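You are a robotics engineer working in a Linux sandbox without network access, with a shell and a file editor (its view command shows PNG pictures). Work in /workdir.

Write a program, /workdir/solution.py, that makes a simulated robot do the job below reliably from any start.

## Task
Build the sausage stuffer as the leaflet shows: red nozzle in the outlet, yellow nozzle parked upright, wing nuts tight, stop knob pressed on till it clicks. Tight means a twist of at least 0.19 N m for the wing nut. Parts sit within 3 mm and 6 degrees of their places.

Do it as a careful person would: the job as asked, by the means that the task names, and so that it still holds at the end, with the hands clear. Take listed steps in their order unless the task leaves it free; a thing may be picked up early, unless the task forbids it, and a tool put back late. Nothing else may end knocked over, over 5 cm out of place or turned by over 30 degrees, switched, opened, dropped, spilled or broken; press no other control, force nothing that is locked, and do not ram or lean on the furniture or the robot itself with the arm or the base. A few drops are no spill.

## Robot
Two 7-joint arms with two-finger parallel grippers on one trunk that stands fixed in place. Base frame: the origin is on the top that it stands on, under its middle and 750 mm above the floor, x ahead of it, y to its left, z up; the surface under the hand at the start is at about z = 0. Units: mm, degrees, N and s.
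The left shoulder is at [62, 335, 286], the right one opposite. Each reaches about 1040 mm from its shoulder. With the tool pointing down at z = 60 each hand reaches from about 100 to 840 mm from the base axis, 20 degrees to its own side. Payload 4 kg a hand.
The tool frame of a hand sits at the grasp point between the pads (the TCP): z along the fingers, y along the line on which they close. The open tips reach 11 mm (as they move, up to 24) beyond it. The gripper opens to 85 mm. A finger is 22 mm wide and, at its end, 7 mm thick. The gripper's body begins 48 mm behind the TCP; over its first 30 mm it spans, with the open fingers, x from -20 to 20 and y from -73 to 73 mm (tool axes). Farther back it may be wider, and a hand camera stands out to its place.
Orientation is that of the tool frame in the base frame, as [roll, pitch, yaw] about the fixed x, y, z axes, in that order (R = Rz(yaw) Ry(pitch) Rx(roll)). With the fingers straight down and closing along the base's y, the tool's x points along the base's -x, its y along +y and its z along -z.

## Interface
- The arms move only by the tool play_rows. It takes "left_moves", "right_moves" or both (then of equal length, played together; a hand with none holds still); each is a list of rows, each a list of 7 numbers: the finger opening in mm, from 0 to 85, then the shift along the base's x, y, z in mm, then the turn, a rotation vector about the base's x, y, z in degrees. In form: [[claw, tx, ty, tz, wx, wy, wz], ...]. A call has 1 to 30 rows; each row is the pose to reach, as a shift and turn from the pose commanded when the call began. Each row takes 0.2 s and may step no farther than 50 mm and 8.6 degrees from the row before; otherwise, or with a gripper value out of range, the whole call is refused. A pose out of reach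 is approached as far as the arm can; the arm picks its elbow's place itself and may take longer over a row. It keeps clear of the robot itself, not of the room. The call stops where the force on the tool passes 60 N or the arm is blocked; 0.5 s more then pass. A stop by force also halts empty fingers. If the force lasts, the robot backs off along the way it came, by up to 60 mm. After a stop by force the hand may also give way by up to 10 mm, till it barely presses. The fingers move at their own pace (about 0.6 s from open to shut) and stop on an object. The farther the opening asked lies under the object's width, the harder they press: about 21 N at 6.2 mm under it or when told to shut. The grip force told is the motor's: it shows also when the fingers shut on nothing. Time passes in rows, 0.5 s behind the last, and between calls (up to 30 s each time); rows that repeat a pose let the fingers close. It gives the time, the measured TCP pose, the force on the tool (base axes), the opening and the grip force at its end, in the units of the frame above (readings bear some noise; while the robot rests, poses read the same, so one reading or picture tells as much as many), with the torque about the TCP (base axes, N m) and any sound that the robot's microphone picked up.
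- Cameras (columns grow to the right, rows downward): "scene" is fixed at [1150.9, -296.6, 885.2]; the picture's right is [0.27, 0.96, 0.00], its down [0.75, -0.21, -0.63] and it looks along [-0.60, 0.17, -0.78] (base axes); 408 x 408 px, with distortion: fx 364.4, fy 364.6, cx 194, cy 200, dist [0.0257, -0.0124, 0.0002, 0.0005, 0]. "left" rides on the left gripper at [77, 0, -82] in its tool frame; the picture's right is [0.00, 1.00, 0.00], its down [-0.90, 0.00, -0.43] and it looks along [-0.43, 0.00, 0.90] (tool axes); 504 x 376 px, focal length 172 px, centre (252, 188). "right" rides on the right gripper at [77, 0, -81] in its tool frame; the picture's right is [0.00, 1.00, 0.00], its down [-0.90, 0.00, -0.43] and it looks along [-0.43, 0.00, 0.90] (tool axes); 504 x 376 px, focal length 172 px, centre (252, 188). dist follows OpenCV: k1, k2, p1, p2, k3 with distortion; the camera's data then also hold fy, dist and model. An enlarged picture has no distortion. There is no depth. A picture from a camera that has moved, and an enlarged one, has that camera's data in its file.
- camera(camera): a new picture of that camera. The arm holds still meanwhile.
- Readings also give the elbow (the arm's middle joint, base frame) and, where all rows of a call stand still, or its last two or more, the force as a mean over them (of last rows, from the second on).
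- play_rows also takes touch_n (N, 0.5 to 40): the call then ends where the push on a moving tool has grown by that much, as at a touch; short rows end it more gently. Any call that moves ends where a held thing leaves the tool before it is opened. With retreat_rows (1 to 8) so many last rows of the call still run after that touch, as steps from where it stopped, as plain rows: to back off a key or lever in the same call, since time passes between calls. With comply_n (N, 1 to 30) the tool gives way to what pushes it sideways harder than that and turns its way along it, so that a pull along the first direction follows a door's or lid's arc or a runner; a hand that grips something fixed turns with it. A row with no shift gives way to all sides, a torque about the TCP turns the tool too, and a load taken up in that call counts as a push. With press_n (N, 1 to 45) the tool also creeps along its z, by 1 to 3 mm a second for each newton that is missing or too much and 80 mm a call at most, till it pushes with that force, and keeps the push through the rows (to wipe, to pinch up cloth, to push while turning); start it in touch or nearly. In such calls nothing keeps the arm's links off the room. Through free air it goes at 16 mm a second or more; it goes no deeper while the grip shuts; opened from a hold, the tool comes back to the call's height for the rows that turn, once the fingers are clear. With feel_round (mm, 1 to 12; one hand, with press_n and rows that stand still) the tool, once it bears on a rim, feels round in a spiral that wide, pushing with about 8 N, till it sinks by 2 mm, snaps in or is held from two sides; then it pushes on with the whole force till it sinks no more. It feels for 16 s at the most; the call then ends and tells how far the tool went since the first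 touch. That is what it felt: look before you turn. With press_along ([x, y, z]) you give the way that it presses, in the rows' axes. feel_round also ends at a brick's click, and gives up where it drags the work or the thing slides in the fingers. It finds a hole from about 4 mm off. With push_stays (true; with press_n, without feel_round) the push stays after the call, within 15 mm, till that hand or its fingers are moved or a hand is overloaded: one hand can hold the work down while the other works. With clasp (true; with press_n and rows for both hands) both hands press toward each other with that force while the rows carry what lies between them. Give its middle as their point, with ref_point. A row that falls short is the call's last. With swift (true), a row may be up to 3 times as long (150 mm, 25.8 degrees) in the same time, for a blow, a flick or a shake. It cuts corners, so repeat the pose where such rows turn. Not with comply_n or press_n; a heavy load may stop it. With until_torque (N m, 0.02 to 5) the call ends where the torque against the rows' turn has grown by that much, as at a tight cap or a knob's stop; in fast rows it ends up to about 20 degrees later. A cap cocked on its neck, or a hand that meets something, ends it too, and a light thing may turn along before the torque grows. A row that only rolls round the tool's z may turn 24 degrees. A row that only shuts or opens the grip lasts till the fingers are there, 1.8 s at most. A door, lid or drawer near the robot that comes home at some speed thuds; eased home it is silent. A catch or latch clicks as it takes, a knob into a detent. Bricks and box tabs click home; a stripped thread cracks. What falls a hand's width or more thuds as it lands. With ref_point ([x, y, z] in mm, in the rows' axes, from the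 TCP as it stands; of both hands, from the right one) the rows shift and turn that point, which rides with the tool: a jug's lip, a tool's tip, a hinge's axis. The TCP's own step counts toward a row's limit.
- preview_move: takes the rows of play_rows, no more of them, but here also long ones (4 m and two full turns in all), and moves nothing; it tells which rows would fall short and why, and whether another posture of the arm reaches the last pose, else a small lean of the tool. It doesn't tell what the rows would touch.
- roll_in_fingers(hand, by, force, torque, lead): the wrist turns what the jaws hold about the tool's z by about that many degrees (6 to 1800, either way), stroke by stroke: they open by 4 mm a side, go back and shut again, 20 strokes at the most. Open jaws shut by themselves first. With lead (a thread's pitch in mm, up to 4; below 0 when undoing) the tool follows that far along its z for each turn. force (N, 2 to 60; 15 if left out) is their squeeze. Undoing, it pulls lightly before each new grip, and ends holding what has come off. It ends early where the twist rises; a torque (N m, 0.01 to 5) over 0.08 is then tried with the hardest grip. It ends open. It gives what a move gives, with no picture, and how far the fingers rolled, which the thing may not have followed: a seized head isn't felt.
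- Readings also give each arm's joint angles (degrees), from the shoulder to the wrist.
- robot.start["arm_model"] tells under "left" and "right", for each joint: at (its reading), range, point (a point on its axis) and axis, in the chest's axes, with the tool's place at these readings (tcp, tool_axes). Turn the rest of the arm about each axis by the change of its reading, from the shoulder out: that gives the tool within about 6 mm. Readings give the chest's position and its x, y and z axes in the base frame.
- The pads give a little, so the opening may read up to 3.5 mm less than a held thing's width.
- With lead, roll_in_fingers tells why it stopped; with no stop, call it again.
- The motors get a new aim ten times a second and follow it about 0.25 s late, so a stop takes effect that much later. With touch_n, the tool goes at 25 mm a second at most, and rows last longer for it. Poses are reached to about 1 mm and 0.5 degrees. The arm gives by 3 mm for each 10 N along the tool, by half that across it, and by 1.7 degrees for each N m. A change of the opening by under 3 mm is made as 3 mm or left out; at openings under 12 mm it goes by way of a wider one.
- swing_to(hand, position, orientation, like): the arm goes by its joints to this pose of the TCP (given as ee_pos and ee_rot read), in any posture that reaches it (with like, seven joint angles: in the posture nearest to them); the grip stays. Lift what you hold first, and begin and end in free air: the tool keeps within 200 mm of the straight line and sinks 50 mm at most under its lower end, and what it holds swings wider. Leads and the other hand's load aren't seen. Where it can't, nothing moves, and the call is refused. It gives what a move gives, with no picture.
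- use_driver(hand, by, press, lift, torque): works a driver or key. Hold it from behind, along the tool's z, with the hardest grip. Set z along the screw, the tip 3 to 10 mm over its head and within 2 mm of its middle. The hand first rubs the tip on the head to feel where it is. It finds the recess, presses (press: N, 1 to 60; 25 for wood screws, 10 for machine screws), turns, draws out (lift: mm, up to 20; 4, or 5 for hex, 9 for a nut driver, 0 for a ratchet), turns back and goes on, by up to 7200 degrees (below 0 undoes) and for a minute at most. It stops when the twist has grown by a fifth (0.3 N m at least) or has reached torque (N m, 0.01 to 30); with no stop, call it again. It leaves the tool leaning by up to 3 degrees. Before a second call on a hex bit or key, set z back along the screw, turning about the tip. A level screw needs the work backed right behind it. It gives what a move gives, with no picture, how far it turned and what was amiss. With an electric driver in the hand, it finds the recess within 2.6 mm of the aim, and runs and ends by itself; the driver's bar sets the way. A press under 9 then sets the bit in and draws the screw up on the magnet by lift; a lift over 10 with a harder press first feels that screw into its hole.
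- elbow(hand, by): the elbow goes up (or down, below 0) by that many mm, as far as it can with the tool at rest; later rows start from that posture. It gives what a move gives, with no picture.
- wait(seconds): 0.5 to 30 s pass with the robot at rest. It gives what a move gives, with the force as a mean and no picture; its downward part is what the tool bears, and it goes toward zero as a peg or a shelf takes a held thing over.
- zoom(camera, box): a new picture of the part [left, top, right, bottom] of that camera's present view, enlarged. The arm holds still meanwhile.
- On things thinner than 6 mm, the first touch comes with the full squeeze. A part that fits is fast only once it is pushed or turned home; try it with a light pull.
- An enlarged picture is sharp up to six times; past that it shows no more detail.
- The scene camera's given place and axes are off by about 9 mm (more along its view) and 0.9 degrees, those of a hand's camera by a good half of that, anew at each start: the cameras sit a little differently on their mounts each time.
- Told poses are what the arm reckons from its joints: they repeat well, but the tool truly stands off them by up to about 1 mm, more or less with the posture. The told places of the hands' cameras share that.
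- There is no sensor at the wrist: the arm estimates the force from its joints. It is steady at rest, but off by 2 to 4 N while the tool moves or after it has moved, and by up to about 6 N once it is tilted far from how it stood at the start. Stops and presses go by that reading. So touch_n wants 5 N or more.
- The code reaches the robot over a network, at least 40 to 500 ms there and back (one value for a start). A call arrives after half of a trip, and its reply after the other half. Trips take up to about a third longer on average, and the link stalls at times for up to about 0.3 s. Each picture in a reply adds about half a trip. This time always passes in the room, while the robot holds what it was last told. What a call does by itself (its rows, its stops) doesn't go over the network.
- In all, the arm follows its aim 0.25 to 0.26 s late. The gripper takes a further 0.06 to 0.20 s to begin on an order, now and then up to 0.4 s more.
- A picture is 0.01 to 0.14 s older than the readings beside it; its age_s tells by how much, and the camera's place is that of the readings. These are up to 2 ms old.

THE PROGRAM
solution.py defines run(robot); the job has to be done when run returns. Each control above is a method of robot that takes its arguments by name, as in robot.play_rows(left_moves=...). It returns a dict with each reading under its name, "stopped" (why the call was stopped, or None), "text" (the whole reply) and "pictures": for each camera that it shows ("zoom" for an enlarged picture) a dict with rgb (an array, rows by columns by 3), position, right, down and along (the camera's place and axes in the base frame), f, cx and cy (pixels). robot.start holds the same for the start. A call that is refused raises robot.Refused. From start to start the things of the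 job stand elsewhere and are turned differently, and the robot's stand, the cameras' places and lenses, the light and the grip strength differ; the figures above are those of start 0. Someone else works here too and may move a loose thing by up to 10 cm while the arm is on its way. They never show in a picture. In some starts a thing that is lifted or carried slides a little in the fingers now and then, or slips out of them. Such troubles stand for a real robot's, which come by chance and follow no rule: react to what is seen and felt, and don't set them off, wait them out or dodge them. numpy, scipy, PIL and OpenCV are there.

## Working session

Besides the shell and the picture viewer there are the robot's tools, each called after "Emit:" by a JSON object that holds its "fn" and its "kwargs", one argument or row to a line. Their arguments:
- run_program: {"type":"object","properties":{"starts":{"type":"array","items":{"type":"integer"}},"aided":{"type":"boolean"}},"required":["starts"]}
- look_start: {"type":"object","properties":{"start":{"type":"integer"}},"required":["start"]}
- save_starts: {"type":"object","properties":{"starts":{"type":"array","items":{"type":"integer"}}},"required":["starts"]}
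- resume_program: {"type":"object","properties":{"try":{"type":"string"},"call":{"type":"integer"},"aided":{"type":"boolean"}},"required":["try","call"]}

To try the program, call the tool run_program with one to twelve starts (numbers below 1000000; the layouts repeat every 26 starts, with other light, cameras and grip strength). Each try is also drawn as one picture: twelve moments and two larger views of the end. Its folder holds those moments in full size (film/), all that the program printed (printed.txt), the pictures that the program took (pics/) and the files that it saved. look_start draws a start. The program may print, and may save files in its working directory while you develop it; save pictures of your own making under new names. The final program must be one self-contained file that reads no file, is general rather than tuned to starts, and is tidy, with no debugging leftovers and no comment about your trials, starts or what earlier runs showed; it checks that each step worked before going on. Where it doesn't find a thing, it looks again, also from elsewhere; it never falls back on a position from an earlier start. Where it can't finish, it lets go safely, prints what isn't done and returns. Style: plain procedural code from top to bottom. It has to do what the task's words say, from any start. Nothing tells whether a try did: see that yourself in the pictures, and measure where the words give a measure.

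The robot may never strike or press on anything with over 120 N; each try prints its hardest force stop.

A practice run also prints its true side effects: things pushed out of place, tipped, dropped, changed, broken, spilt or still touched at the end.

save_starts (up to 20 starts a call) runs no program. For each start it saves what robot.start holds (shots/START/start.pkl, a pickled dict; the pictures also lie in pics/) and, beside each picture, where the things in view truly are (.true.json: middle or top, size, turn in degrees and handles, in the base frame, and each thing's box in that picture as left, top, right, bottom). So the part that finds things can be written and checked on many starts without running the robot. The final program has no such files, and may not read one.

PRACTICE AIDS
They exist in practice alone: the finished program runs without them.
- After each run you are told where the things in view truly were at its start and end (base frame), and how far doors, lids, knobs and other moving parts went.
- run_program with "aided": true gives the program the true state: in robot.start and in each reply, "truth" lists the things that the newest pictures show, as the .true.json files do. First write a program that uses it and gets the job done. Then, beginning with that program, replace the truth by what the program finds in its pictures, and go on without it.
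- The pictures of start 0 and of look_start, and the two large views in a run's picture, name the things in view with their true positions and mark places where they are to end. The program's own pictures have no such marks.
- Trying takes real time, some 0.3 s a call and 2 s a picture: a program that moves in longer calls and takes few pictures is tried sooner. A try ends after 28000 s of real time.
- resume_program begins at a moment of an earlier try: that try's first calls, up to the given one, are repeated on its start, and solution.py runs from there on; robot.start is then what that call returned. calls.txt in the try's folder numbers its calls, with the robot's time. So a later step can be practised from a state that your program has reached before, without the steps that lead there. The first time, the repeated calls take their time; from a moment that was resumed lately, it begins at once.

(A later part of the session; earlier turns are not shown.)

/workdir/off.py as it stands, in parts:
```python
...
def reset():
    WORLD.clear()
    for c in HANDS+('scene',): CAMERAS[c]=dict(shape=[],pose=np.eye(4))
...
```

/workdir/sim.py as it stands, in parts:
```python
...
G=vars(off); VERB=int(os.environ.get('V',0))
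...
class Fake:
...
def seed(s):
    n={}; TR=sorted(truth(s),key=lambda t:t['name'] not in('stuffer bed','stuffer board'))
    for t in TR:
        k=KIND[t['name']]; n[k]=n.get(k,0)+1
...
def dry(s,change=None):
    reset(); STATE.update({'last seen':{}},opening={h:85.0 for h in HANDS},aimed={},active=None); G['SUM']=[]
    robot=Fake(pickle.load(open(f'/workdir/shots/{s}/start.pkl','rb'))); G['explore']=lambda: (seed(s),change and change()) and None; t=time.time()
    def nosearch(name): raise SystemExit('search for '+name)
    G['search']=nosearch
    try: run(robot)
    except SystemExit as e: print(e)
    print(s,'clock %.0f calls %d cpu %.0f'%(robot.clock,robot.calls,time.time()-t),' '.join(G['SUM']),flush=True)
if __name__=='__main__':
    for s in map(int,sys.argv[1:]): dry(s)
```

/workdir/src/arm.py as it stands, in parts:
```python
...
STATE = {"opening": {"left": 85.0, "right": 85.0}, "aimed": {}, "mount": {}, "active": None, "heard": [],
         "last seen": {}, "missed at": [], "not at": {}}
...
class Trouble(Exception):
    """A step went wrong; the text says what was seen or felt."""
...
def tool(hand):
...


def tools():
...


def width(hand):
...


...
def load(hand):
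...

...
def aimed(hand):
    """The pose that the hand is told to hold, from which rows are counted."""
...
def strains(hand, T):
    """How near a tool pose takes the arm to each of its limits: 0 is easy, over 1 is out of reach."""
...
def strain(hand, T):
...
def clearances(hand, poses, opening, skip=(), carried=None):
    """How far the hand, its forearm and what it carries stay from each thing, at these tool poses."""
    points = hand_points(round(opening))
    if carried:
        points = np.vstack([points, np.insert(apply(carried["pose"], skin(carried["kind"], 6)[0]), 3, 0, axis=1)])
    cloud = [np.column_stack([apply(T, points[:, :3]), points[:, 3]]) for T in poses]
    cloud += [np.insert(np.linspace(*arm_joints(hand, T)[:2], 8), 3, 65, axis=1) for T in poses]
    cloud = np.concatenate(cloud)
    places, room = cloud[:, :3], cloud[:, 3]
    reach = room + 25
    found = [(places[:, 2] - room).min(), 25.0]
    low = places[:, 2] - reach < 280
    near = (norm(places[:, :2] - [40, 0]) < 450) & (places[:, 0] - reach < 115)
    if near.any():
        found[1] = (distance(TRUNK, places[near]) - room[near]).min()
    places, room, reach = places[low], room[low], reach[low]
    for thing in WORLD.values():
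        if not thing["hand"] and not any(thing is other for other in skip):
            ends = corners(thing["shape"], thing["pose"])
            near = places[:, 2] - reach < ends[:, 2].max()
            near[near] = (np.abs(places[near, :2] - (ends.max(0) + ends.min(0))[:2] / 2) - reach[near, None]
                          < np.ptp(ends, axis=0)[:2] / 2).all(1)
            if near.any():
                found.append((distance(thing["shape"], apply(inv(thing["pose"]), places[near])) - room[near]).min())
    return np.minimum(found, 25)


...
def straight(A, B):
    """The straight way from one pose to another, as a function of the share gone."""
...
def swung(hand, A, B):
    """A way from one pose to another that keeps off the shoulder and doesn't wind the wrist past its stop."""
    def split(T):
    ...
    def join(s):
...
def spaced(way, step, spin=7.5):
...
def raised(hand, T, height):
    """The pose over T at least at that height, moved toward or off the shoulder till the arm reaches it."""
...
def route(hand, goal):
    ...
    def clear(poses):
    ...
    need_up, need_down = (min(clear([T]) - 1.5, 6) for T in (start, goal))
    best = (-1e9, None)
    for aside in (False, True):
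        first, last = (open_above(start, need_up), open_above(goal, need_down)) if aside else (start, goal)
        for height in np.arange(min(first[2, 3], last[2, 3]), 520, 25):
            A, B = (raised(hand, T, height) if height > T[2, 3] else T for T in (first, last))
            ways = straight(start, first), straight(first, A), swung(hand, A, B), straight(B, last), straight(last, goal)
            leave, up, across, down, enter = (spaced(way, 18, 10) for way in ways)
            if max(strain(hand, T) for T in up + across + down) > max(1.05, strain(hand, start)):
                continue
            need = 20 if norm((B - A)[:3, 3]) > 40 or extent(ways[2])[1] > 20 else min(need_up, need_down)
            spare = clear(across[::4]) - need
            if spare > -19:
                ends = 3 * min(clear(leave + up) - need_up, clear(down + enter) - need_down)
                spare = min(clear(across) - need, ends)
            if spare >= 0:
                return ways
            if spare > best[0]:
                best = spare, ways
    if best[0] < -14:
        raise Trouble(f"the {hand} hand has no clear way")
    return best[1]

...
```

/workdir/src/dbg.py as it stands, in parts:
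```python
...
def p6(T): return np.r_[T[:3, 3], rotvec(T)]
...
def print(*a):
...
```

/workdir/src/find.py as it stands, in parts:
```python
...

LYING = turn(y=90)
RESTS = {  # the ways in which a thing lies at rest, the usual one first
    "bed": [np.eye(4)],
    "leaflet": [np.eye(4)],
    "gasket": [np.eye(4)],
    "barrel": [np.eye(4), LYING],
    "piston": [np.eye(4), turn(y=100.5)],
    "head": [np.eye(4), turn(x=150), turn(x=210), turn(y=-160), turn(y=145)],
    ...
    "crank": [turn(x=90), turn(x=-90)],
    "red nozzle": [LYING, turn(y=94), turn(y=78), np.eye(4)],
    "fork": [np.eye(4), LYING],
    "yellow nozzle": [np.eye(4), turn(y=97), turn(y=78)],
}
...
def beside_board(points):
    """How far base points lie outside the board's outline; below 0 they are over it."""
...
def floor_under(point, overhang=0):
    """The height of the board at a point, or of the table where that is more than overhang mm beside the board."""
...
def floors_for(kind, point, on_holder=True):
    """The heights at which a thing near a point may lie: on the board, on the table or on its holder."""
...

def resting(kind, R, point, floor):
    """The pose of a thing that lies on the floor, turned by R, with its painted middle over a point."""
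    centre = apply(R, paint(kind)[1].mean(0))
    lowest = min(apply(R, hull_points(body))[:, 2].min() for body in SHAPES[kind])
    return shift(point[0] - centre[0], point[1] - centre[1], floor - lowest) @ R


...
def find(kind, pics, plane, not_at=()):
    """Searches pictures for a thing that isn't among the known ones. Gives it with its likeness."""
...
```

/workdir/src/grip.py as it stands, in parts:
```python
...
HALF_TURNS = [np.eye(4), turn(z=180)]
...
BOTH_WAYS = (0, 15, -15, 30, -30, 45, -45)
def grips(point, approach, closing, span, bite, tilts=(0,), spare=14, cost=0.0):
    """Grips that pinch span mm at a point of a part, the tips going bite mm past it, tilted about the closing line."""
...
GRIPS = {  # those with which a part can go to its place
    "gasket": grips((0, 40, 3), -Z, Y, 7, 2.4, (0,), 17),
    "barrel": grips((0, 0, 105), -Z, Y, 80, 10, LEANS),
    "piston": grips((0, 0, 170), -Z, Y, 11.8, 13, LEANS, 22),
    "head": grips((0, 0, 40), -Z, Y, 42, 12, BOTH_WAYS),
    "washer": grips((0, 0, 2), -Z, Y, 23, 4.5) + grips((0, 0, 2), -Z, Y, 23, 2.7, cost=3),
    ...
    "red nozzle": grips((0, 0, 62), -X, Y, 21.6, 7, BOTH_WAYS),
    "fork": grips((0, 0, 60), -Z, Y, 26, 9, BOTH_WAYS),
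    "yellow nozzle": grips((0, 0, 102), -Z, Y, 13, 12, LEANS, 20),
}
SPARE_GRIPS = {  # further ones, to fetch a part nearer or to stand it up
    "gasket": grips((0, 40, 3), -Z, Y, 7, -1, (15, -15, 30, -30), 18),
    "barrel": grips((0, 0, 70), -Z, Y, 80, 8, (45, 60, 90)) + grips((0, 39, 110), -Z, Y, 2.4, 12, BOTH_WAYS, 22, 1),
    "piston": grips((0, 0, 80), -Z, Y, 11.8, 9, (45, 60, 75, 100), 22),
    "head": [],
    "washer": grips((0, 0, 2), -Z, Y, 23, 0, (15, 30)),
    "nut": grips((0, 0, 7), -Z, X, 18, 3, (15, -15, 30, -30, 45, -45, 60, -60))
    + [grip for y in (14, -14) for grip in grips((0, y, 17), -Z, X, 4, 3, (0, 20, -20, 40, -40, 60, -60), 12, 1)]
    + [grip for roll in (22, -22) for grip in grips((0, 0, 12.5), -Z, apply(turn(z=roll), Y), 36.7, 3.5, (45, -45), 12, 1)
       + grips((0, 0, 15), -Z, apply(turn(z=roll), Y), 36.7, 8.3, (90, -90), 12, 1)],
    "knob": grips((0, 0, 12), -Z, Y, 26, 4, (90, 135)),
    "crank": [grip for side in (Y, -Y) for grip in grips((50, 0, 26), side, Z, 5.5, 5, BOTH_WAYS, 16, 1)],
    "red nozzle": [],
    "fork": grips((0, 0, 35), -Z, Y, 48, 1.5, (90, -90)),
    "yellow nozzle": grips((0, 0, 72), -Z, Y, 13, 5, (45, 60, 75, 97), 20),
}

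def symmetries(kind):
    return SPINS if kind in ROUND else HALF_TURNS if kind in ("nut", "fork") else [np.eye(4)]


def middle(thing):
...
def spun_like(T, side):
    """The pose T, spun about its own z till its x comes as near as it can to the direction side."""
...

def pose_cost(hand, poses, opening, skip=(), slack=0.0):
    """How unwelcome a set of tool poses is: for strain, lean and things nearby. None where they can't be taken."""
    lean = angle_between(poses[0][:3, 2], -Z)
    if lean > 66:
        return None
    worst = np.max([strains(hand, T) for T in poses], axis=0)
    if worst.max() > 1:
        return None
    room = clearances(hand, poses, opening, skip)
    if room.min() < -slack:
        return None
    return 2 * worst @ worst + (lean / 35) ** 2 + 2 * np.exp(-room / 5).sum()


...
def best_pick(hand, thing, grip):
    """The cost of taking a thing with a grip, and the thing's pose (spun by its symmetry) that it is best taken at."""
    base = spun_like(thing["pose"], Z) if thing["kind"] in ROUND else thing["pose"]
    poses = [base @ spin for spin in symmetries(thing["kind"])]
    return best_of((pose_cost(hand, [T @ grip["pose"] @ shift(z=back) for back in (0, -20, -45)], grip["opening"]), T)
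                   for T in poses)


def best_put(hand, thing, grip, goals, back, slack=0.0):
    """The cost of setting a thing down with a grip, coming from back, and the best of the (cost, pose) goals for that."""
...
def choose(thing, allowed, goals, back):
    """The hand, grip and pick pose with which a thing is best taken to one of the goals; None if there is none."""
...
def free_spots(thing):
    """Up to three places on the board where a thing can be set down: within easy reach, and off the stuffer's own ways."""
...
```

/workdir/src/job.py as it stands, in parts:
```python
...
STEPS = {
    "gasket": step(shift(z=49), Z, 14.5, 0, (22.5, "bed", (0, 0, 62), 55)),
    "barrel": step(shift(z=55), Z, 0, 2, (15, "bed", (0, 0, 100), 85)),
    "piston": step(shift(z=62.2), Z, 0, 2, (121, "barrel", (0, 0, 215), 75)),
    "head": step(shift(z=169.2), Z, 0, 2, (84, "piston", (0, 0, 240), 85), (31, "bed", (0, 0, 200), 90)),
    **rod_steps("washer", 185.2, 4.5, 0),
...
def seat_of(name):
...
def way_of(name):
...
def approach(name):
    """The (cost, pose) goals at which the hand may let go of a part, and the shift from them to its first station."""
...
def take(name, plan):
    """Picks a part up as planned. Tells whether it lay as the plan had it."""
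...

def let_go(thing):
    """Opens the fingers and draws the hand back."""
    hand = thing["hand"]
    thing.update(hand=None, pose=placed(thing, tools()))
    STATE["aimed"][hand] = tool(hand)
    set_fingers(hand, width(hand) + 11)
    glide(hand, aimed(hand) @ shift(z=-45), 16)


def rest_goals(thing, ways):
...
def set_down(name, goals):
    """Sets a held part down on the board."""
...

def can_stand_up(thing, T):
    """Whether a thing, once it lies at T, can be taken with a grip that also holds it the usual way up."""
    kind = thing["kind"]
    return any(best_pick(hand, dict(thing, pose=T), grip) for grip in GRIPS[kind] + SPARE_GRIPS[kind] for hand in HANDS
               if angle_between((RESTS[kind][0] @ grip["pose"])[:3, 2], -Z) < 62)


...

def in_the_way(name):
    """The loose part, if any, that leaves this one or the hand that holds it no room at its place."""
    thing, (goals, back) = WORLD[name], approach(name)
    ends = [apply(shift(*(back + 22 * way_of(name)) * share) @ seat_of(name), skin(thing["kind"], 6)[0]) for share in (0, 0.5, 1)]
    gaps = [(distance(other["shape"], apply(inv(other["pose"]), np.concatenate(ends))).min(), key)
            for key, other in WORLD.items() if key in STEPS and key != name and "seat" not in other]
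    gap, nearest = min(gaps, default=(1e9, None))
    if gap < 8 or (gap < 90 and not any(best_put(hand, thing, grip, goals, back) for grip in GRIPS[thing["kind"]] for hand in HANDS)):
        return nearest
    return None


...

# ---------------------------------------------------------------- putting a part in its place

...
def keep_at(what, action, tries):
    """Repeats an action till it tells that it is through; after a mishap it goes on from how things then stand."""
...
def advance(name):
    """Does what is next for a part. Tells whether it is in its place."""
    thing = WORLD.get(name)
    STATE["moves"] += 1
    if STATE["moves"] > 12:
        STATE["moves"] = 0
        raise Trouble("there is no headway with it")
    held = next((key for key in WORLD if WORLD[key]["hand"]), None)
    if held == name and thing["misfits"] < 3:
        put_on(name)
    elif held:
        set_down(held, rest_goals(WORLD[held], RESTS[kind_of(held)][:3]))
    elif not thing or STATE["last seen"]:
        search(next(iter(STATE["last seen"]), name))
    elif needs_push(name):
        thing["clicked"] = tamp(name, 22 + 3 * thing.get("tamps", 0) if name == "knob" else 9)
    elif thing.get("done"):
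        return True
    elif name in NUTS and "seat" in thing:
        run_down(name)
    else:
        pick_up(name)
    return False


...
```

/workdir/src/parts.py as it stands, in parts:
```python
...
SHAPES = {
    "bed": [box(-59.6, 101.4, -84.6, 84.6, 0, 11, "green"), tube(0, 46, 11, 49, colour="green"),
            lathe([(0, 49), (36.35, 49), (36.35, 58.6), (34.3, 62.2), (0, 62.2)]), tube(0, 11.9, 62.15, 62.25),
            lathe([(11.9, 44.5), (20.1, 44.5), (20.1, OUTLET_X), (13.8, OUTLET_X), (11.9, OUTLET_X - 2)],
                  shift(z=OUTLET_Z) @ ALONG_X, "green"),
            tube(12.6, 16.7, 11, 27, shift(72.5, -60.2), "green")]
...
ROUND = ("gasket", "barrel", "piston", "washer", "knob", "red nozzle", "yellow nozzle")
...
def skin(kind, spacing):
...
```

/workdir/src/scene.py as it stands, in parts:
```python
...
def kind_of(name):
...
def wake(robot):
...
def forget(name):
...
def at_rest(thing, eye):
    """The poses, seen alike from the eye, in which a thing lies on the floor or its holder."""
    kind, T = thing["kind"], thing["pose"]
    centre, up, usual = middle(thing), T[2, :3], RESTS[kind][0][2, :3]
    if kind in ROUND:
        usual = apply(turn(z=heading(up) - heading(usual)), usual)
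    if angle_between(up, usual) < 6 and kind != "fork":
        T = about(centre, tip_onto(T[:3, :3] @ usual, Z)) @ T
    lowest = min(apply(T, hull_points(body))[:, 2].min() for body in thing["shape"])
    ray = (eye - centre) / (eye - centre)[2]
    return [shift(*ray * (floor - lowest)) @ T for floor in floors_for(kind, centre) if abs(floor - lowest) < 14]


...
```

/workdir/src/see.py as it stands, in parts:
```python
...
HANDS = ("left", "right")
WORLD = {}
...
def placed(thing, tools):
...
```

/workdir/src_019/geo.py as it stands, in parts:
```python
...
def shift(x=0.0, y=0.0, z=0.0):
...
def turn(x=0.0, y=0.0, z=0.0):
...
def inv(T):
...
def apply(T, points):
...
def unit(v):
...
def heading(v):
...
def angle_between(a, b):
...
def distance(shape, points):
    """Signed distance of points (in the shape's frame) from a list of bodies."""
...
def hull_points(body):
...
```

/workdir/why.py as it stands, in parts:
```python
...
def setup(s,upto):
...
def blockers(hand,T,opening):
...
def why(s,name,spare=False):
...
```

```bash
cd /workdir && python3 - <<'E'
p='src/grip.py'; s=open(p).read()
s=s.replace('''    + [grip for y in (14, -14) for grip in grips((0, y, 17), -Z, X, 4, 3, (0, 20, -20, 40, -40, 60, -60), 12, 1)]
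    + [grip for roll in (22, -22) for grip in grips((0, 0, 12.5), -Z, apply(turn(z=roll), Y), 36.7, 3.5, (45, -45), 12, 1)
       + grips((0, 0, 15), -Z, apply(turn(z=roll), Y), 36.7, 8.3, (90, -90), 12, 1)],
''','''    + [grip for y in (14, -14) for grip in grips((0, y, 17), -Z, X, 4, 3, (0, 20, -20, 40, -40, 60, -60), 12, 1)],
''')
s=s.replace('''    "fork": grips((0, 0, 35), -Z, Y, 48, 1.5, (90, -90)),
''','''    "fork": grips((0, 0, 28), -Z, Y, 48, 3.2, (90, -90), 12) + grips((0, 0, 54), -Z, Y, 26, -1.6, (45, -45)),
''')
s=s.replace('''def symmetries(kind):''','''def all_grips(thing):
    """Every grip on a thing. A nut that lies on its side is also taken across its wings, with the closing line level."""
    found = GRIPS[thing["kind"]] + SPARE_GRIPS[thing["kind"]]
    up = placed(thing, tools())[2, :3]
    if thing["kind"] == "nut" and abs(up[0]) > 0.8:
        level = unit(np.cross(Z, up))
        for tilt, bite in ((45, 4.0), (60, 5.7), (90, 8.8), (120, 5.7), (135, 4.0)):
            found = found + grips((0, 0, 12 if tilt <= 90 else 21), -Z, level, np.abs(level) @ [4, 38, 0], bite, (tilt, -tilt), 12, 1)
    return found


def symmetries(kind):''')
open(p,'w').write(s)
p='src/job.py'; s=open(p).read()
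a=s.index('def can_stand_up'); b=s.index('def in_the_way')
s=s[:a]+'''def can_stand_up(thing):
    """Whether a thing can be taken with a grip that also holds it the usual way up."""
    return any(best_pick(hand, thing, grip) for grip in all_grips(thing) for hand in HANDS
               if angle_between((RESTS[thing["kind"]][0] @ grip["pose"])[:3, 2], -Z) < 62)


def fetch(name):
    """Moves a part to a free spot and stands it up there, or else lays it so that this can be done next."""
    thing = WORLD[name]
    kind = thing["kind"]
    for ways in RESTS[kind][:1], [shift(*-thing["pose"][:3, 3]) @ thing["pose"]] + RESTS[kind][1:3]:
        goals = rest_goals(thing, ways)
        if len(ways) > 1:
            goals = [(cost + 20 * (not can_stand_up(dict(thing, pose=shift(z=-3.5) @ T))), T) for cost, T in goals]
        plan = choose(thing, all_grips(thing), goals, 25 * Z)
        if plan:
            if take(name, plan):
                set_down(name, goals)
            return
    forget(name)
    raise Trouble(f"no grip on the {kind} is free")


'''+s[b:]
open(p,'w').write(s)
E
cat > t13.py <<'E'
# dry run: each part dropped in each of its rest poses at a random free place
from sim import *
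import io,contextlib
def drop(s,name,k,seed_):
    rng=np.random.default_rng(seed_); reset(); STATE.update({'last seen':{}},opening={h:85.0 for h in HANDS},aimed={},active=None); G['SUM']=[]
    robot=Fake(pickle.load(open(f'/workdir/shots/{s}/start.pkl','rb'))); wake(robot); seed(s)
    for n in STEPS:
        if n==name: break
        WORLD[n].update(pose=seat_of(n),seat=STEPS[n]['seat'],done=True,clicked=True)
    th=WORLD[name]; kind=th['kind']; B=WORLD['bed']['pose']
    for _ in range(200):
        p=apply(B,[rng.uniform(-250,250),rng.uniform(-200,110),0]); T=resting(kind,turn(z=rng.uniform(0,360))@RESTS[kind][k],p,12)
        P=apply(T,skin(kind,6)[0])
        if min(distance(o['shape'],apply(inv(o['pose']),P)).min() for o in WORLD.values() if o is not th and o['kind']!='board')>10 and beside_board(P).max()<0: break
    th['pose']=T; t=time.time(); out=io.StringIO()
    def nosearch(name): raise SystemExit('search')
    G['search']=nosearch; res='ok'
    with contextlib.redirect_stdout(out):
        try: STATE['moves']=4; keep_at(name,lambda: advance(name),1)
        except (SystemExit,Trouble) as e: res='FAIL'
    print(res,s,name,k,apply(inv(B),p)[:2].round(),'cpu %.0f'%(time.time()-t),' '.join(G['SUM']),out.getvalue().replace('\n',';')[:90],flush=True)
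if __name__=='__main__':
    sd=int(sys.argv[1])
    for name in sys.argv[2:]:
        name=name.replace('_',' ')
        for k in range(len(RESTS[kind_of(name)])): drop((sd*7+k*3)%26,name,k,sd*100+k)
E
export OMP_NUM_THREADS=1 OPENBLAS_NUM_THREADS=1
(python3 t13.py 1 gasket barrel piston head washer_1 nut_1 > /tmp/e1.txt 2>&1 &  python3 t13.py 1 knob crank red_nozzle fork yellow_nozzle > /tmp/e2.txt 2>&1; wait); cat /tmp/e1.txt /tmp/e2.txt | cut -c1-220
```

```text
ok 7 gasket 0 [167. -15.] cpu 3 gaR:3.9/0 
ok 7 barrel 0 [167. -15.] cpu 3 baR:1.4/0 
ok 10 barrel 1 [222. -89.] cpu 2 baR:8.7/30 
ok 7 piston 0 [167. -15.] cpu 1 piR:0.3/0 
FAIL 10 piston 1 [229. -83.] cpu 27  piston: no grip on the piston is free;
ok 7 head 0 [-176.  -26.] cpu 1 heR:0.9/0 
FAIL 10 head 1 [-138.   50.] cpu 0  head: no grip on the head is free;
FAIL 13 head 2 [-170.  -18.] cpu 0  head: no grip on the head is free;
FAIL 16 head 3 [180.  66.] cpu 0  head: no grip on the head is free;
FAIL 19 head 4 [-187.  -84.] cpu 0  head: no grip on the head is free;
ok 7 washer 1 0 [167. -15.] cpu 4 waR:6.8/0 
ok 7 nut 1 0 [167. -15.] cpu 2 nuR:2.9/0 
ok 10 nut 1 1 [222. -89.] cpu 9 nuR:4.7/37 nuR:3.6/0 
ok 13 nut 1 2 [-170.  -18.] cpu 3 nuR:12.6/30 nuR:3.5/0 
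ok 16 nut 1 3 [ -94. -130.] cpu 3 nuL:11.1/45 nuL:3.6/0 
FAIL 19 nut 1 4 [169.  15.] cpu 6  nut 1: no grip on the nut is free;
ok 7 knob 0 [167. -15.] cpu 4 knR:1.3/0 
ok 10 knob 1 [222. -89.] cpu 2 knR:7.7/30 
FAIL 13 knob 2 [-170.  -18.] cpu 93 knR:32.3/45 knR:33.1/45 knR:33.1/45 knR:33.1/45 knR:33.1/44 knR:33.1/44 knR:33.1/44 knR:33.1/44 knob: there is no headway with it;
ok 7 crank 0 [-214.  -38.] cpu 1 crR:7.9/0 
ok 10 crank 1 [222. -89.] cpu 2 crR:7.3/0 
ok 7 red nozzle 0 [167. -15.] cpu 3 reR:1.5/0 
ok 10 red nozzle 1 [222. -89.] cpu 3 reR:2.1/3 
ok 13 red nozzle 2 [-170.  -18.] cpu 4 reR:2.5/14 
ok 16 red nozzle 3 [ -94. -130.] cpu 2 reR:6.1/60 
ok 7 fork 0 [-229.  102.] cpu 1 foR:2.1/14 
FAIL 10 fork 1 [222. -89.] cpu 22 foR:27.4/0 fork: no grip on the fork is free;
ok 7 yellow nozzle 0 [-229.  102.] cpu 2 yeR:0.8/0 
FAIL 10 yellow nozzle 1 [222. -89.] cpu 51  yellow nozzle: no grip on the yellow nozzle is free;
FAIL 13 yellow nozzle 2 [-170.  -18.] cpu 3 yeR:5.8/35 yellow nozzle: the right hand has no clear way;
```

```bash
cd /workdir && cat > t12.py <<'E'
from why import *
def report(th):
  base=spun_like(th['pose'],Z) if th['kind'] in ROUND else th['pose']
  for g in all_grips(th):
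    for h in ['right']:
      for S in HALF_TURNS[:1+(th['kind']!='crank')]:
        T=base@S@g['pose']; lean=angle_between(T[:3,2],-Z); st=max(strain(h,T@shift(z=b)) for b in(0,-45))
        if lean<66 and abs(T[2,1])<0.5: print(' ',h,'span',g['span'],'lean %d toward %d cam %d strain %.2f'%(lean,heading(T[:3,2]),heading(T[:3,0]),st),blockers(h,T,g['opening']))
for name in ('piston','yellow nozzle'):
    setup(10,name); th=WORLD[name]; rng=np.random.default_rng(101)
    th['pose']=resting(th['kind'],turn(z=200)@RESTS[th['kind']][1],apply(WORLD['bed']['pose'],[222,-89,0]),12); print(name,middle(th)); report(th)
E
python3 t12.py
```

```text
piston [287.79 198.8   33.96]
  right span 11.8 lean 55 toward 20 cam -160 strain 0.72 ['board -6.1', 'head -9.7', 'table -26.7', 'trunk -62.8']
  right span 11.8 lean 55 toward 20 cam 20 strain 1.10 ['board -6.1', 'head -9.7', 'trunk -62.8']
  right span 11.8 lean 40 toward 20 cam -160 strain 0.37 ['board -6.2', 'head -10.3', 'trunk -79.2']
  right span 11.8 lean 40 toward 20 cam 20 strain 0.74 ['board -6.2', 'head -10.9', 'trunk -79.2']
  right span 11.8 lean 55 toward 20 cam -160 strain 0.26 ['board -12.5', 'head -10.9', 'table -8.0', 'trunk -63.5']
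  right span 11.8 lean 55 toward 20 cam 20 strain 0.98 ['head -2.9', 'trunk -63.5']
  right span 11.8 lean 40 toward 20 cam -160 strain 0.12 ['head -9.8', 'trunk -16.0']
  right span 11.8 lean 40 toward 20 cam 20 strain 0.51 ['trunk -16.0']
  right span 11.8 lean 25 toward 20 cam -160 strain 0.22 []
  right span 11.8 lean 25 toward 20 cam 20 strain 0.24 []
  right span 11.8 lean 0 toward 20 cam -160 strain 0.47 []
  right span 11.8 lean 0 toward 20 cam 20 strain 0.12 []
yellow nozzle [356.2  223.65  25.36]
  right span 13 lean 52 toward 20 cam -160 strain 0.10 ['board -12.0', 'table -18.1', 'trunk -39.0']
  right span 13 lean 52 toward 20 cam 19 strain 0.92 ['board -5.8', 'trunk -39.0']
  right span 13 lean 37 toward 20 cam -160 strain 0.14 ['board -5.7']
  right span 13 lean 37 toward 20 cam 20 strain 0.37 ['board -5.7']
  right span 13 lean 52 toward 20 cam -160 strain 0.07 ['board -12.9', 'table -10.2', 'trunk -21.8']
  right span 13 lean 52 toward 20 cam 19 strain 0.86 ['trunk -21.8']
  right span 13 lean 37 toward 20 cam -160 strain 0.15 []
  right span 13 lean 37 toward 20 cam 20 strain 0.31 []
  right span 13 lean 21 toward 20 cam -160 strain 0.26 []
  right span 13 lean 21 toward 20 cam 20 strain 0.19 []
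  right span 13 lean 0 toward 111 cam -160 strain 0.54 []
  right span 13 lean 0 toward 111 cam 20 strain 0.11 []
```

```bash
cd /workdir && python3 - <<'E'
p='src/find.py'; s=open(p).read()
s=s.replace('LYING = turn(y=90)','LYING = turn(y=-90)').replace('turn(y=100.5)','turn(y=-100.5)').replace('turn(y=94), turn(y=78)','turn(y=-94), turn(y=-78)').replace('turn(y=97), turn(y=78)','turn(y=-97), turn(y=-78)')
open(p,'w').write(s)
p='src/job.py'; s=open(p).read()
s=s.replace('''    for ways in RESTS[kind][:1], [shift(*-thing["pose"][:3, 3]) @ thing["pose"]] + RESTS[kind][1:3]:''','''    for ways in RESTS[kind][:1], [shift(*-thing["pose"][:3, 3]) @ facing_up(thing)] + RESTS[kind][1:3]:''')
open(p,'w').write(s)
p='src/grip.py'; s=open(p).read()
s=s.replace('''def pose_cost(''','''def facing_up(thing):
    """A thing's pose; a round one is spun so that the side from which it is gripped is on top."""
    return spun_like(thing["pose"], Z) if thing["kind"] in ROUND else thing["pose"]


def pose_cost(''')
s=s.replace('''    base = spun_like(thing["pose"], Z) if thing["kind"] in ROUND else thing["pose"]
    poses = [base @ spin for spin in symmetries(thing["kind"])]''','''    poses = [facing_up(thing) @ spin for spin in symmetries(thing["kind"])]''')
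s=s.replace('''    "fork": grips((0, 0, 28), -Z, Y, 48, 3.2, (90, -90), 12) + grips((0, 0, 54), -Z, Y, 26, -1.6, (45, -45)),
''','''    "fork": grips((0, 0, 28), -Z, Y, 48, 2.6, (90, -90), 12),
''')
s=s.replace('''    "fork": grips((0, 0, 60), -Z, Y, 26, 9, BOTH_WAYS),
''','''    "fork": grips((0, 0, 60), -Z, Y, 26, 9, BOTH_WAYS) + grips((0, 0, 48), -Z, Y, 26, -4.7, (45, -45), cost=4)
    + grips((0, 0, 50), -Z, Y, 26, -1.4, (60, -60), cost=4),
''')
open(p,'w').write(s)
E
export OMP_NUM_THREADS=1 OPENBLAS_NUM_THREADS=1
(python3 t13.py 1 barrel piston nut_1 > /tmp/e1.txt 2>&1 &  python3 t13.py 1 red_nozzle fork yellow_nozzle > /tmp/e2.txt 2>&1; wait); cat /tmp/e1.txt /tmp/e2.txt | cut -c1-220
```

```text
ok 7 barrel 0 [167. -15.] cpu 3 baR:1.4/0 
FAIL 10 barrel 1 [222. -89.] cpu 1 baL:11.0/46 barrel: the left hand has no clear way;
ok 7 piston 0 [167. -15.] cpu 1 piR:0.3/0 
ok 10 piston 1 [-138.   50.] cpu 3 piL:7.2/55 piR:1.0/0 
ok 7 nut 1 0 [167. -15.] cpu 3 nuR:2.9/0 
ok 10 nut 1 1 [222. -89.] cpu 11 nuR:4.7/37 nuR:3.6/0 
FAIL 13 nut 1 2 [-170.  -18.] cpu 17 nuR:8.2/0 nut 1: no grip on the nut is free;
FAIL 16 nut 1 3 [ -94. -130.] cpu 25 nuR:8.0/0 nut 1: no grip on the nut is free;
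FAIL 19 nut 1 4 [169.  15.] cpu 7  nut 1: no grip on the nut is free;
FAIL 7 red nozzle 0 [239. -78.] cpu 11  red nozzle: no grip on the red nozzle is free;
ok 10 red nozzle 1 [222. -89.] cpu 3 reR:1.6/3 
ok 13 red nozzle 2 [-170.  -18.] cpu 3 reR:2.1/19 
ok 16 red nozzle 3 [ -94. -130.] cpu 2 reR:6.1/60 
ok 7 fork 0 [-229.  102.] cpu 1 foR:2.1/14 
ok 10 fork 1 [222. -89.] cpu 2 foL:15.6/30 foR:2.5/14 
ok 7 yellow nozzle 0 [-229.  102.] cpu 2 yeR:0.8/0 
ok 10 yellow nozzle 1 [185. -87.] cpu 4 yeR:8.8/37 yeR:1.1/0 
ok 13 yellow nozzle 2 [-170.  -18.] cpu 5 yeL:7.0/50 
```

```bash
cd /workdir && cat > t12.py <<'E'
from t13 import *
import why
def report(th):
  base=facing_up(th)
  for g in all_grips(th):
    for h in HANDS:
      for S in HALF_TURNS[:1]:
        T=base@S@g['pose']; lean=angle_between(T[:3,2],-Z); st=max(strain(h,T@shift(z=b)) for b in(0,-45))
        if lean<66 and abs(T[2,1])<0.5 and st<1.1: print(' ',h,'span %.0f'%g['span'],'lean %d toward %d cam %d strain %.2f'%(lean,heading(T[:3,2]),heading(T[:3,0]),st),why.blockers(h,T,g['opening']))
_f=forget
def forget2(name):
    global LAST; LAST=WORLD[name]; _f(name)
G['forget']=forget2
for a in sys.argv[1:]:
    sd,name,k=a.split(':'); sd=int(sd); k=int(k); name=name.replace('_',' '); LAST=None
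    drop((sd*7+k*3)%26,name,k,sd*100+k)
    if LAST: WORLD[name]=LAST; print(middle(LAST)); report(LAST)
    else: print([ (h,p6(tool(h))) for h in HANDS], WORLD[name]['hand'],middle(WORLD[name]))
E
python3 t12.py 1:nut_1:2 1:red_nozzle:0 1:barrel:1
```

```text
FAIL 13 nut 1 2 [-170.  -18.] cpu 18 nuR:8.2/0 nut 1: no grip on the nut is free;
[245.22  66.07  18.97]
  left span 37 lean 45 toward 56 cam -123 strain 0.05 ['board -10.5']
  left span 37 lean 45 toward 56 cam 56 strain 1.06 ['board -0.6']
  left span 37 lean 30 toward 56 cam -123 strain 0.06 ['board -0.4']
  left span 37 lean 30 toward 56 cam 56 strain 0.95 ['board -0.4']
  left span 37 lean 0 toward -39 cam -123 strain 0.59 ['board -0.3']
  left span 37 lean 0 toward -39 cam 56 strain 0.59 ['board -0.3']
  right span 37 lean 0 toward -39 cam 56 strain 0.02 ['board -0.3']
  left span 37 lean 29 toward -123 cam 56 strain 0.65 ['board -0.4', 'red nozzle -7.4']
  right span 37 lean 29 toward -123 cam 56 strain 0.01 ['board -0.4', 'red nozzle -7.4']
  left span 37 lean 44 toward -123 cam 56 strain 0.47 ['board -10.5', 'holders -6.6', 'red nozzle -7.3']
  right span 37 lean 44 toward -123 cam 56 strain 0.96 ['board -10.5', 'holders -6.6', 'red nozzle -7.3']
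FAIL 7 red nozzle 0 [239. -78.] cpu 11  red nozzle: no grip on the red nozzle is free;
[382.33 122.2   28.9 ]
  left span 22 lean 0 toward -64 cam -64 strain 0.09 ['yellow nozzle -3.0']
  right span 22 lean 0 toward -64 cam -64 strain 0.30 ['yellow nozzle -3.0']
  left span 22 lean 0 toward -64 cam 115 strain 0.79 ['yellow nozzle -3.0']
  right span 22 lean 0 toward -64 cam 115 strain 0.15 ['yellow nozzle -3.0']
  left span 22 lean 14 toward -64 cam -64 strain 0.95 ['yellow nozzle -2.0']
  right span 22 lean 14 toward -64 cam -64 strain 0.45 ['yellow nozzle -2.0']
  left span 22 lean 14 toward -64 cam 115 strain 0.95 ['yellow nozzle -2.0']
  right span 22 lean 14 toward -64 cam 115 strain 0.12 ['yellow nozzle -2.0']
  left span 22 lean 14 toward 115 cam -64 strain 0.05 ['yellow nozzle -4.9']
  right span 22 lean 14 toward 115 cam -64 strain 0.24 ['yellow nozzle -4.9']
  left span 22 lean 14 toward 115 cam 115 strain 1.02 ['yellow nozzle -4.9']
  right span 22 lean 14 toward 115 cam 115 strain 0.22 ['yellow nozzle -4.9']
  right span 22 lean 29 toward -64 cam -64 strain 0.58 ['yellow nozzle -2.7']
  right span 22 lean 29 toward -64 cam 115 strain 0.11 ['yellow nozzle -2.7']
  left span 22 lean 29 toward 115 cam -64 strain 0.04 ['bed -4.7', 'head -4.2', 'yellow nozzle -3.3']
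  right span 22 lean 29 toward 115 cam -64 strain 0.16 ['bed -4.7', 'head -4.2', 'yellow nozzle -3.3']
  right span 22 lean 29 toward 115 cam 115 strain 0.29 ['yellow nozzle -3.3']
  right span 22 lean 45 toward -64 cam -64 strain 0.88 ['yellow nozzle -0.1']
  right span 22 lean 45 toward -64 cam 115 strain 0.88 ['board -1.8', 'holders -3.5', 'yellow nozzle -0.1']
  left span 22 lean 45 toward 115 cam -64 strain 0.32 ['bed -11.0', 'board -1.8', 'barrel -8.0', 'piston -56.6', 'head -38.1', 'yellow nozzle -4.1', 'nut 1 -7.4', 'nut 2 -6.7', 'knob -65.0']
  right span 22 lean 45 toward 115 cam -64 strain 0.10 ['bed -11.0', 'board -1.8', 'barrel -8.0', 'piston -56.6', 'head -38.1', 'yellow nozzle -4.1', 'nut 1 -7.4', 'nut 2 -6.7', 'knob -65.0']
  right span 22 lean 45 toward 115 cam 115 strain 0.63 ['barrel -8.0', 'piston -56.6', 'head -38.1', 'yellow nozzle -4.1', 'nut 1 -7.4', 'nut 2 -6.7', 'knob -65.0']
FAIL 10 barrel 1 [222. -89.] cpu 2 baL:11.0/46 barrel: the left hand has no clear way;
[('left', array([355.97, 272.93,  84.29, 111.68, -79.99,  33.02])), ('right', array([ 400.  , -540.  ,  400.  ,  173.87,  -46.59,   -0.  ]))] left [365.63 226.76  82.1 ]
```

```bash
cd /workdir && cat > /tmp/q.py <<'E'
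from t13 import *
_r=route
def route2(hand,goal):
    try: return _r(hand,goal)
    except Trouble:
        s=aimed(hand); print('goal',p6(goal),strains(hand,goal),'start',strains(hand,s),file=sys.stderr)
        for h in (250,350,450):
            A,B=raised(hand,s,h),raised(hand,goal,h)
            for nm,w in (('up',straight(s,A)),('across',swung(hand,A,B)),('down',straight(B,goal))):
                P=spaced(w,18,10); print(h,nm,np.max([strains(hand,T) for T in P],axis=0),clearances(hand,P,width(hand),carried=load(hand)).min(),file=sys.stderr)
        raise
G['route']=route2
drop(10,'barrel',1,101)
E
PYTHONPATH=. python3 /tmp/q.py
```

```text
Traceback (most recent call last):
  File "/tmp/q.py", line 1, in <module>
    from t13 import *
  File "/workdir/t13.py", line 2, in <module>
    from sim import *
  File "/workdir/sim.py", line 3, in <module>
    from off import *
  File "/workdir/off.py", line 4, in <module>
    exec(compile(open(f'/workdir/src/{f}.py').read(),f'src/{f}.py','exec'))
    ~~~~^^^^^^^^^^^^^^^^^^^^^^^^^^^^^^^^^^^^^^^^^^^^^^^^^^^^^^^^^^^^^^^^^^^
  File "src/geo.py", line 4, in <module>
    import cv2
ModuleNotFoundError: No module named 'cv2'
```

```bash
cd /workdir && echo $PYTHONPATH; cp /tmp/q.py q.py; python3 q.py
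```

```text
FAIL 10 barrel 1 [222. -89.] cpu 2 baL:11.0/46 barrel: the left hand has no clear way;goal [458.17   8.83 211.27  52.38 126.46 -21.7 ] [0.   0.36 0.   0.   0.87 0.07 0.  ] start [0.   0.17 0.   0.   0.   0.72 0.  ]
250 up [0.   0.16 0.   0.   0.   0.67 0.  ] 17.920680624664183
250 across [0.   0.   0.   0.   0.89 0.55 0.  ] -3.519
250 down [0.   0.36 0.   0.   1.14 0.41 0.  ] 5.582632934570312
350 up [0.   0.16 0.   0.08 0.   0.66 0.  ] 18.473137127279717
350 across [0.   0.   0.   0.   0.47 0.87 0.  ] 25.0
350 down [0.   0.36 0.   0.   1.14 0.79 0.  ] 7.23653417705926
450 up [0.   0.16 0.   0.73 0.   0.66 0.  ] 18.304562980742297
450 across [0.   0.   0.   0.6  0.   1.08 0.  ] 25.0
450 down [0.   0.36 0.   0.   1.14 1.06 0.  ] 7.23653417705926
```

```bash
cd /workdir && python3 - <<'E'
p='src/arm.py'; s=open(p).read()
s=s.replace('''            if max(strain(hand, T) for T in up + across + down) > max(1.05, strain(hand, start)):
                continue
''','''            excess = max(strain(hand, T) for T in up + across + down) - max(1.05, strain(hand, start))
            if excess > 0.3:
                continue
''')
s=s.replace("spare = min(clear(across) - need, ends)","spare = min(clear(across) - need, ends, -40 * excess)")
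s=s.replace('''    found = [(places[:, 2] - room).min(), 25.0]''','''    found = [(places[:, 2] - room).min() + GRAZE, 25.0]''')
s=s.replace('''                found.append((distance(thing["shape"], apply(inv(thing["pose"]), places[near])) - room[near]).min())
''','''                gaps = distance(thing["shape"], apply(inv(thing["pose"]), places[near])) - room[near]
                found.append(gaps.min() + GRAZE * (thing["kind"] == "board"))
''')
s=s.replace('''TRUNK =''','''GRAZE = 0.8  # by so much the finger tips may bear on the board or the table
TRUNK =''')
open(p,'w').write(s)
p='src/job.py'; s=open(p).read()
s=s.replace('''    """Moves a part to a free spot and stands it up there, or else lays it so that this can be done next."""''','''    """Moves a part to a free spot and stands it up, or lays it so that this can be done next. Tells whether a grip was free."""''')
s=s.replace('''                set_down(name, goals)
            return
    forget(name)
    raise Trouble(f"no grip on the {kind} is free")
''','''                set_down(name, goals)
            return True
    return False
''')
a=s.index('def in_the_way'); b=s.index('# ---------------------------------------------------------------- putting a part')
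s=s[:a]+'''def nearest_loose(name, points):
    """The gap from some points to the nearest other part that lies about, and that part."""
    return min(((distance(other["shape"], apply(inv(other["pose"]), points)).min(), key) for key, other in WORLD.items()
                if key in STEPS and key != name and "seat" not in other), default=(1e9, None))


def in_the_way(name):
    """The loose part, if any, that leaves this one or the hand that holds it no room at its place."""
    thing, (goals, back) = WORLD[name], approach(name)
    ends = [apply(shift(*(back + 22 * way_of(name)) * share) @ seat_of(name), skin(thing["kind"], 6)[0]) for share in (0, 0.5, 1)]
    gap, nearest = nearest_loose(name, np.concatenate(ends))
    if gap < 8 or (gap < 90 and not any(best_put(hand, thing, grip, goals, back) for grip in GRIPS[thing["kind"]] for hand in HANDS)):
        return nearest
    return None


def pick_up(name):
    """Takes a part so that it can go to its place. Where it can't, room is made first, or the part is fetched."""
    first = in_the_way(name)
    plan = None if first else choose(WORLD[name], GRIPS[kind_of(name)], *approach(name))
    first = first or name
    if plan:
        take(name, plan)
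    elif not fetch(first):
        gap, neighbour = nearest_loose(first, apply(WORLD[first]["pose"], skin(kind_of(first), 6)[0]))
        if gap > 45 or not fetch(neighbour):
            forget(first)
            raise Trouble(f"no grip on the {kind_of(first)} is free")


'''+s[b:]
s=s.replace('''    let_go(thing)


def way_out''','''    let_go(thing)
    thing["pose"] = shift(z=floor_under(middle(thing)) - lowest(thing["kind"], thing["pose"])) @ thing["pose"]


def way_out''')
open(p,'w').write(s)
p='src/find.py'; s=open(p).read()
s=s.replace('''def resting(kind''','''def lowest(kind, T):
    return min(apply(T, hull_points(body))[:, 2].min() for body in SHAPES[kind])


def resting(kind''')
s=s.replace('''    lowest = min(apply(R, hull_points(body))[:, 2].min() for body in SHAPES[kind])
    return shift(point[0] - centre[0], point[1] - centre[1], floor - lowest) @ R''','''    return shift(point[0] - centre[0], point[1] - centre[1], floor - lowest(kind, R)) @ R''')
open(p,'w').write(s)
p='src/scene.py'; s=open(p).read()
s=s.replace('''    lowest = min(apply(T, hull_points(body))[:, 2].min() for body in thing["shape"])
    ray = (eye - centre) / (eye - centre)[2]
    return [shift(*ray * (floor - lowest)) @ T for floor in floors_for(kind, centre) if abs(floor - lowest) < 14]''','''    ray = (eye - centre) / (eye - centre)[2]
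    rises = [floor - lowest(kind, T) for floor in floors_for(kind, centre)]
    return [shift(*ray * rise) @ T for rise in rises if abs(rise) < 14]''')
open(p,'w').write(s)
p='t13.py'; s=open(p).read()
s=s.replace("for k in range(len(RESTS[kind_of(name)])): drop","for k in [k for k in range(len(RESTS[kind_of(name)])) if (name,k) not in(('nut 1',4),('knob',2)) and (name!='head' or not k)]: drop")
open(p,'w').write(s)
E
export OMP_NUM_THREADS=1 OPENBLAS_NUM_THREADS=1
(for i in 1 2 3; do python3 t13.py $i gasket barrel piston head washer_1 nut_1; done > /tmp/e1.txt 2>&1 & for i in 1 2 3; do python3 t13.py $i knob crank red_nozzle fork yellow_nozzle; done > /tmp/e2.txt 2>&1; wait); cat /tmp/e1.txt /tmp/e2.txt | cut -c1-220 | awk 'NF>10 || /FAIL/' ; cat /tmp/e1.txt /tmp/e2.txt | wc -l
```

```text
ok 10 barrel 1 [222. -89.] cpu 2 baL:11.0/46    STRAIN left 1.1043039805639303 [458.17   8.83 273.28  52.38 126.46 -21.7 ];   STRAIN le
ok 10 nut 1 1 [222. -89.] cpu 14 nuR:4.5/42 nuL:4.4/0 
FAIL 13 nut 1 2 [-170.  -18.] cpu 78 nuR:7.8/0 nuR:7.7/0 nuR:7.7/0 nuR:7.7/0 nuR:7.7/0 nuR:7.7/0 nuR:7.7/0 nuR:7.7/0 nut 1: there is no headway with it;
ok 16 nut 1 3 [ -94. -130.] cpu 20 nuR:7.6/0 nuR:13.4/29 nuR:2.6/0 
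ok 17 nut 1 1 [245. -34.] cpu 10 nuR:5.2/26 nuR:2.7/0 
ok 20 nut 1 2 [ 207. -102.] cpu 16 nuR:8.6/0 nuL:11.4/29 nuL:2.7/0 
FAIL 23 nut 1 3 [-135. -102.] cpu 135 nuL:7.5/0 nuL:7.6/0 nuL:7.6/0 nuL:7.6/0 nuL:7.6/0 nuL:7.6/0 nuL:7.6/0 nuL:7.6/0 nut 1: there is no headway with it;
ok 21 washer 1 0 [-124.   34.] cpu 8 waR:4.0/14 waR:6.4/0 
ok 21 nut 1 0 [-124.   34.] cpu 9 nuL:3.4/14 nuL:2.7/0 
ok 24 nut 1 1 [ -50. -138.] cpu 4 nuL:7.5/17 nuL:3.8/0 
ok 1 nut 1 2 [130.  19.] cpu 4 nuR:12.5/29 nuR:2.6/0 
ok 4 nut 1 3 [-143.  -71.] cpu 18 nuR:7.7/0 nuL:12.6/29 nuR:2.9/0 
ok 7 red nozzle 0 [239. -78.] cpu 15 yeR:0.3/0 reR:1.5/0 
ok 16 red nozzle 3 [ -94. -130.] cpu 3 reR:6.1/60 
ok 10 yellow nozzle 1 [185. -87.] cpu 5 yeR:8.7/37 yeR:1.1/0 
ok 20 red nozzle 2 [ 207. -102.] cpu 3 yeR:0.3/0 reR:1.6/12 
FAIL 14 fork 0 [-161.  -22.] cpu 1 foR:2.8/14 fork: the right hand has no clear way;
ok 17 yellow nozzle 1 [245. -34.] cpu 5 yeR:9.1/37 yeR:0.8/0 
ok 20 yellow nozzle 2 [ 207. -102.] cpu 3 yeL:5.5/35 
ok 24 red nozzle 1 [ -50. -138.] cpu 3 reR:5.7/24 
ok 1 red nozzle 2 [  28. -141.] cpu 4 reL:4.0/19 
ok 24 yellow nozzle 1 [ -50. -138.] cpu 4 yeR:9.4/37 yeR:0.8/0 
ok 1 yellow nozzle 2 [  28. -141.] cpu 4 yeR:8.3/50 
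72
```

```bash
cd /workdir && sed -i 's/^drop(10.*/drop(14,"fork",0,200)/' q.py && python3 q.py; cat > q2.py <<'E'
from t13 import *
_c=choose; N=[0]
def choose2(thing,allowed,goals,back):
    r=_c(thing,allowed,goals,back)
    if len(allowed)>10:
        N[0]+=1; picks=[(h,round(best_pick(h,thing,g)[0],1),round(angle_between(g['pose'][:3,2],-Z)),bool(best_put(h,thing,g,goals,back))) for g in allowed for h in HANDS if best_pick(h,thing,g)]
        print(len(goals),sum(c<20 for c,_ in goals),r and r['cost'],middle(thing),picks,np.array(free_spots(thing))[:,:2].ravel(),file=sys.stderr)
        if N[0]>3: raise SystemExit
    return r
G['choose']=choose2
drop(13,'nut 1',2,102); N[0]=0
drop(23,'nut 1',3,203)
E
python3 q2.py
```

```text
FAIL 14 fork 0 [-161.  -22.] cpu 2 foR:2.8/14 fork: the right hand has no clear way;
FAIL 13 nut 1 2 [-170.  -18.] cpu 23 nuR:7.8/0 
FAIL 23 nut 1 3 [-135. -102.] cpu 40 nuL:7.5/0 goal [391.38  75.62 164.66  63.5  153.31  -8.36] [0.   0.   0.   0.   0.   0.17 0.  ] start [0.24 0.   0.   0.   0.   0.01 0.  ]
250 up [0.67 0.   0.   0.8  0.   0.01 0.  ] 4.393799114227295
250 across [0.49 0.   0.   0.6  0.   0.18 0.  ] -10.199999809265137
250 down [0.   0.   0.   0.   0.   0.18 0.  ] 25.0
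350 up [0.19 0.   0.   0.88 0.   0.01 0.  ] -10.60000057220459
350 across [0.06 0.   0.   0.78 0.   0.19 0.  ] 1.7378298044204712
350 down [0.   0.   0.   0.09 0.   0.19 0.  ] 25.0
450 up [2.26 0.   0.   2.26 0.   0.02 0.  ] 7.164216288447676
450 across [2.06 0.   0.   2.24 0.   0.2  0.  ] 25.0
450 down [0.06 0.   0.   0.72 0.   0.2  0.  ] 25.0
36 36 None [ 592.27 -310.43   20.97] [('right', np.float64(2.1), 90, False), ('right', np.float64(2.1), 90, False), ('right', np.float64(3.4), 120, False), ('right', np.float64(2.8), 120, False), ('right', np.float64(2.8), 120, False), ('right', np.float64(3.4), 120, False), ('right', np.float64(4.9), 135, False), ('right', np.float64(4.9), 135, False)] [175.52  -3.25 246.23  67.46 157.84  85.14]
108 82 7.826649151900201 [ 592.27 -310.43   20.97] [('right', np.float64(2.1), 90, True), ('right', np.float64(2.1), 90, False), ('right', np.float64(3.4), 120, True), ('right', np.float64(2.8), 120, True), ('right', np.float64(2.8), 120, False), ('right', np.float64(3.4), 120, False), ('right', np.float64(4.9), 135, True), ('right', np.float64(4.9), 135, False)] [175.52  -3.25 246.23  67.46 157.84  85.14]
36 36 None [245.22  66.07  20.97] [('left', np.float64(2.7), 60, False), ('left', np.float64(4.5), 60, False), ('left', np.float64(4.5), 60, False), ('left', np.float64(2.7), 60, False), ('left', np.float64(2.9), 90, False), ('left', np.float64(3.0), 90, False), ('right', np.float64(1.9), 90, False), ('left', np.float64(3.0), 90, False), ('right', np.float64(1.9), 90, False), ('left', np.float64(2.9), 90, False)] [175.52  -3.25 246.23  67.46 157.84  85.14]
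108 82 7.657784915894702 [245.22  66.07  20.97] [('left', np.float64(2.7), 60, True), ('left', np.float64(4.5), 60, True), ('left', np.float64(4.5), 60, False), ('left', np.float64(2.7), 60, False), ('left', np.float64(2.9), 90, True), ('left', np.float64(3.0), 90, True), ('right', np.float64(1.9), 90, True), ('left', np.float64(3.0), 90, False), ('right', np.float64(1.9), 90, False), ('left', np.float64(2.9), 90, False)] [175.52  -3.25 246.23  67.46 157.84  85.14]
36 36 None [589.79 -49.58  20.97] [('right', np.float64(2.2), 90, False), ('left', np.float64(2.0), 90, False), ('right', np.float64(2.1), 90, False), ('left', np.float64(2.0), 90, False), ('right', np.float64(2.1), 90, False), ('right', np.float64(2.2), 90, False), ('right', np.float64(3.0), 120, False), ('right', np.float64(4.5), 120, False), ('right', np.float64(4.5), 120, False), ('right', np.float64(3.0), 120, False), ('right', np.float64(4.9), 135, False), ('right', np.float64(4.9), 135, False)] [ 528.43  103.04  546.11 -197.48  121.84  156.07]
108 88 7.530944569182858 [589.79 -49.58  20.97] [('right', np.float64(2.2), 90, True), ('left', np.float64(2.0), 90, True), ('right', np.float64(2.1), 90, True), ('left', np.float64(2.0), 90, False), ('right', np.float64(2.1), 90, False), ('right', np.float64(2.2), 90, False), ('right', np.float64(3.0), 120, True), ('right', np.float64(4.5), 120, True), ('right', np.float64(4.5), 120, False), ('right', np.float64(3.0), 120, False), ('right', np.float64(4.9), 135, True), ('right', np.float64(4.9), 135, False)] [ 528.43  103.04  546.11 -197.48  121.84  156.07]
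36 36 None [526.72 102.83  20.97] [('right', np.float64(10.0), 45, False), ('right', np.float64(10.0), 45, False), ('left', np.float64(7.3), 60, False), ('right', np.float64(6.9), 60, False), ('left', np.float64(7.3), 60, False), ('right', np.float64(6.9), 60, False), ('left', np.float64(4.1), 90, False), ('right', np.float64(4.3), 90, False), ('left', np.float64(2.0), 90, False), ('right', np.float64(2.0), 90, False), ('left', np.float64(2.0), 90, False), ('right', np.float64(2.0), 90, False), ('left', np.float64(4.1), 90, False), ('right', np.float64(4.3), 90, False), ('left', np.float64(4.5), 120, False), ('left', np.float64(2.8), 120, False), ('left', np.float64(2.8), 120, False), ('left', np.float64(4.5), 120, False)] [ 528.43  103.04  546.11 -197.48  121.84  156.07]
108 88 7.574335445218819 [526.72 102.83  20.97] [('right', np.float64(10.0), 45, True), ('right', np.float64(10.0), 45, False), ('left', np.float64(7.3), 60, True), ('right', np.float64(6.9), 60, True), ('left', np.float64(7.3), 60, False), ('right', np.float64(6.9), 60, False), ('left', np.float64(4.1), 90, True), ('right', np.float64(4.3), 90, True), ('left', np.float64(2.0), 90, True), ('right', np.float64(2.0), 90, True), ('left', np.float64(2.0), 90, False), ('right', np.float64(2.0), 90, False), ('left', np.float64(4.1), 90, False), ('right', np.float64(4.3), 90, False), ('left', np.float64(4.5), 120, True), ('left', np.float64(2.8), 120, True), ('left', np.float64(2.8), 120, False), ('left', np.float64(4.5), 120, False)] [ 528.43  103.04  546.11 -197.48  121.84  156.07]
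```

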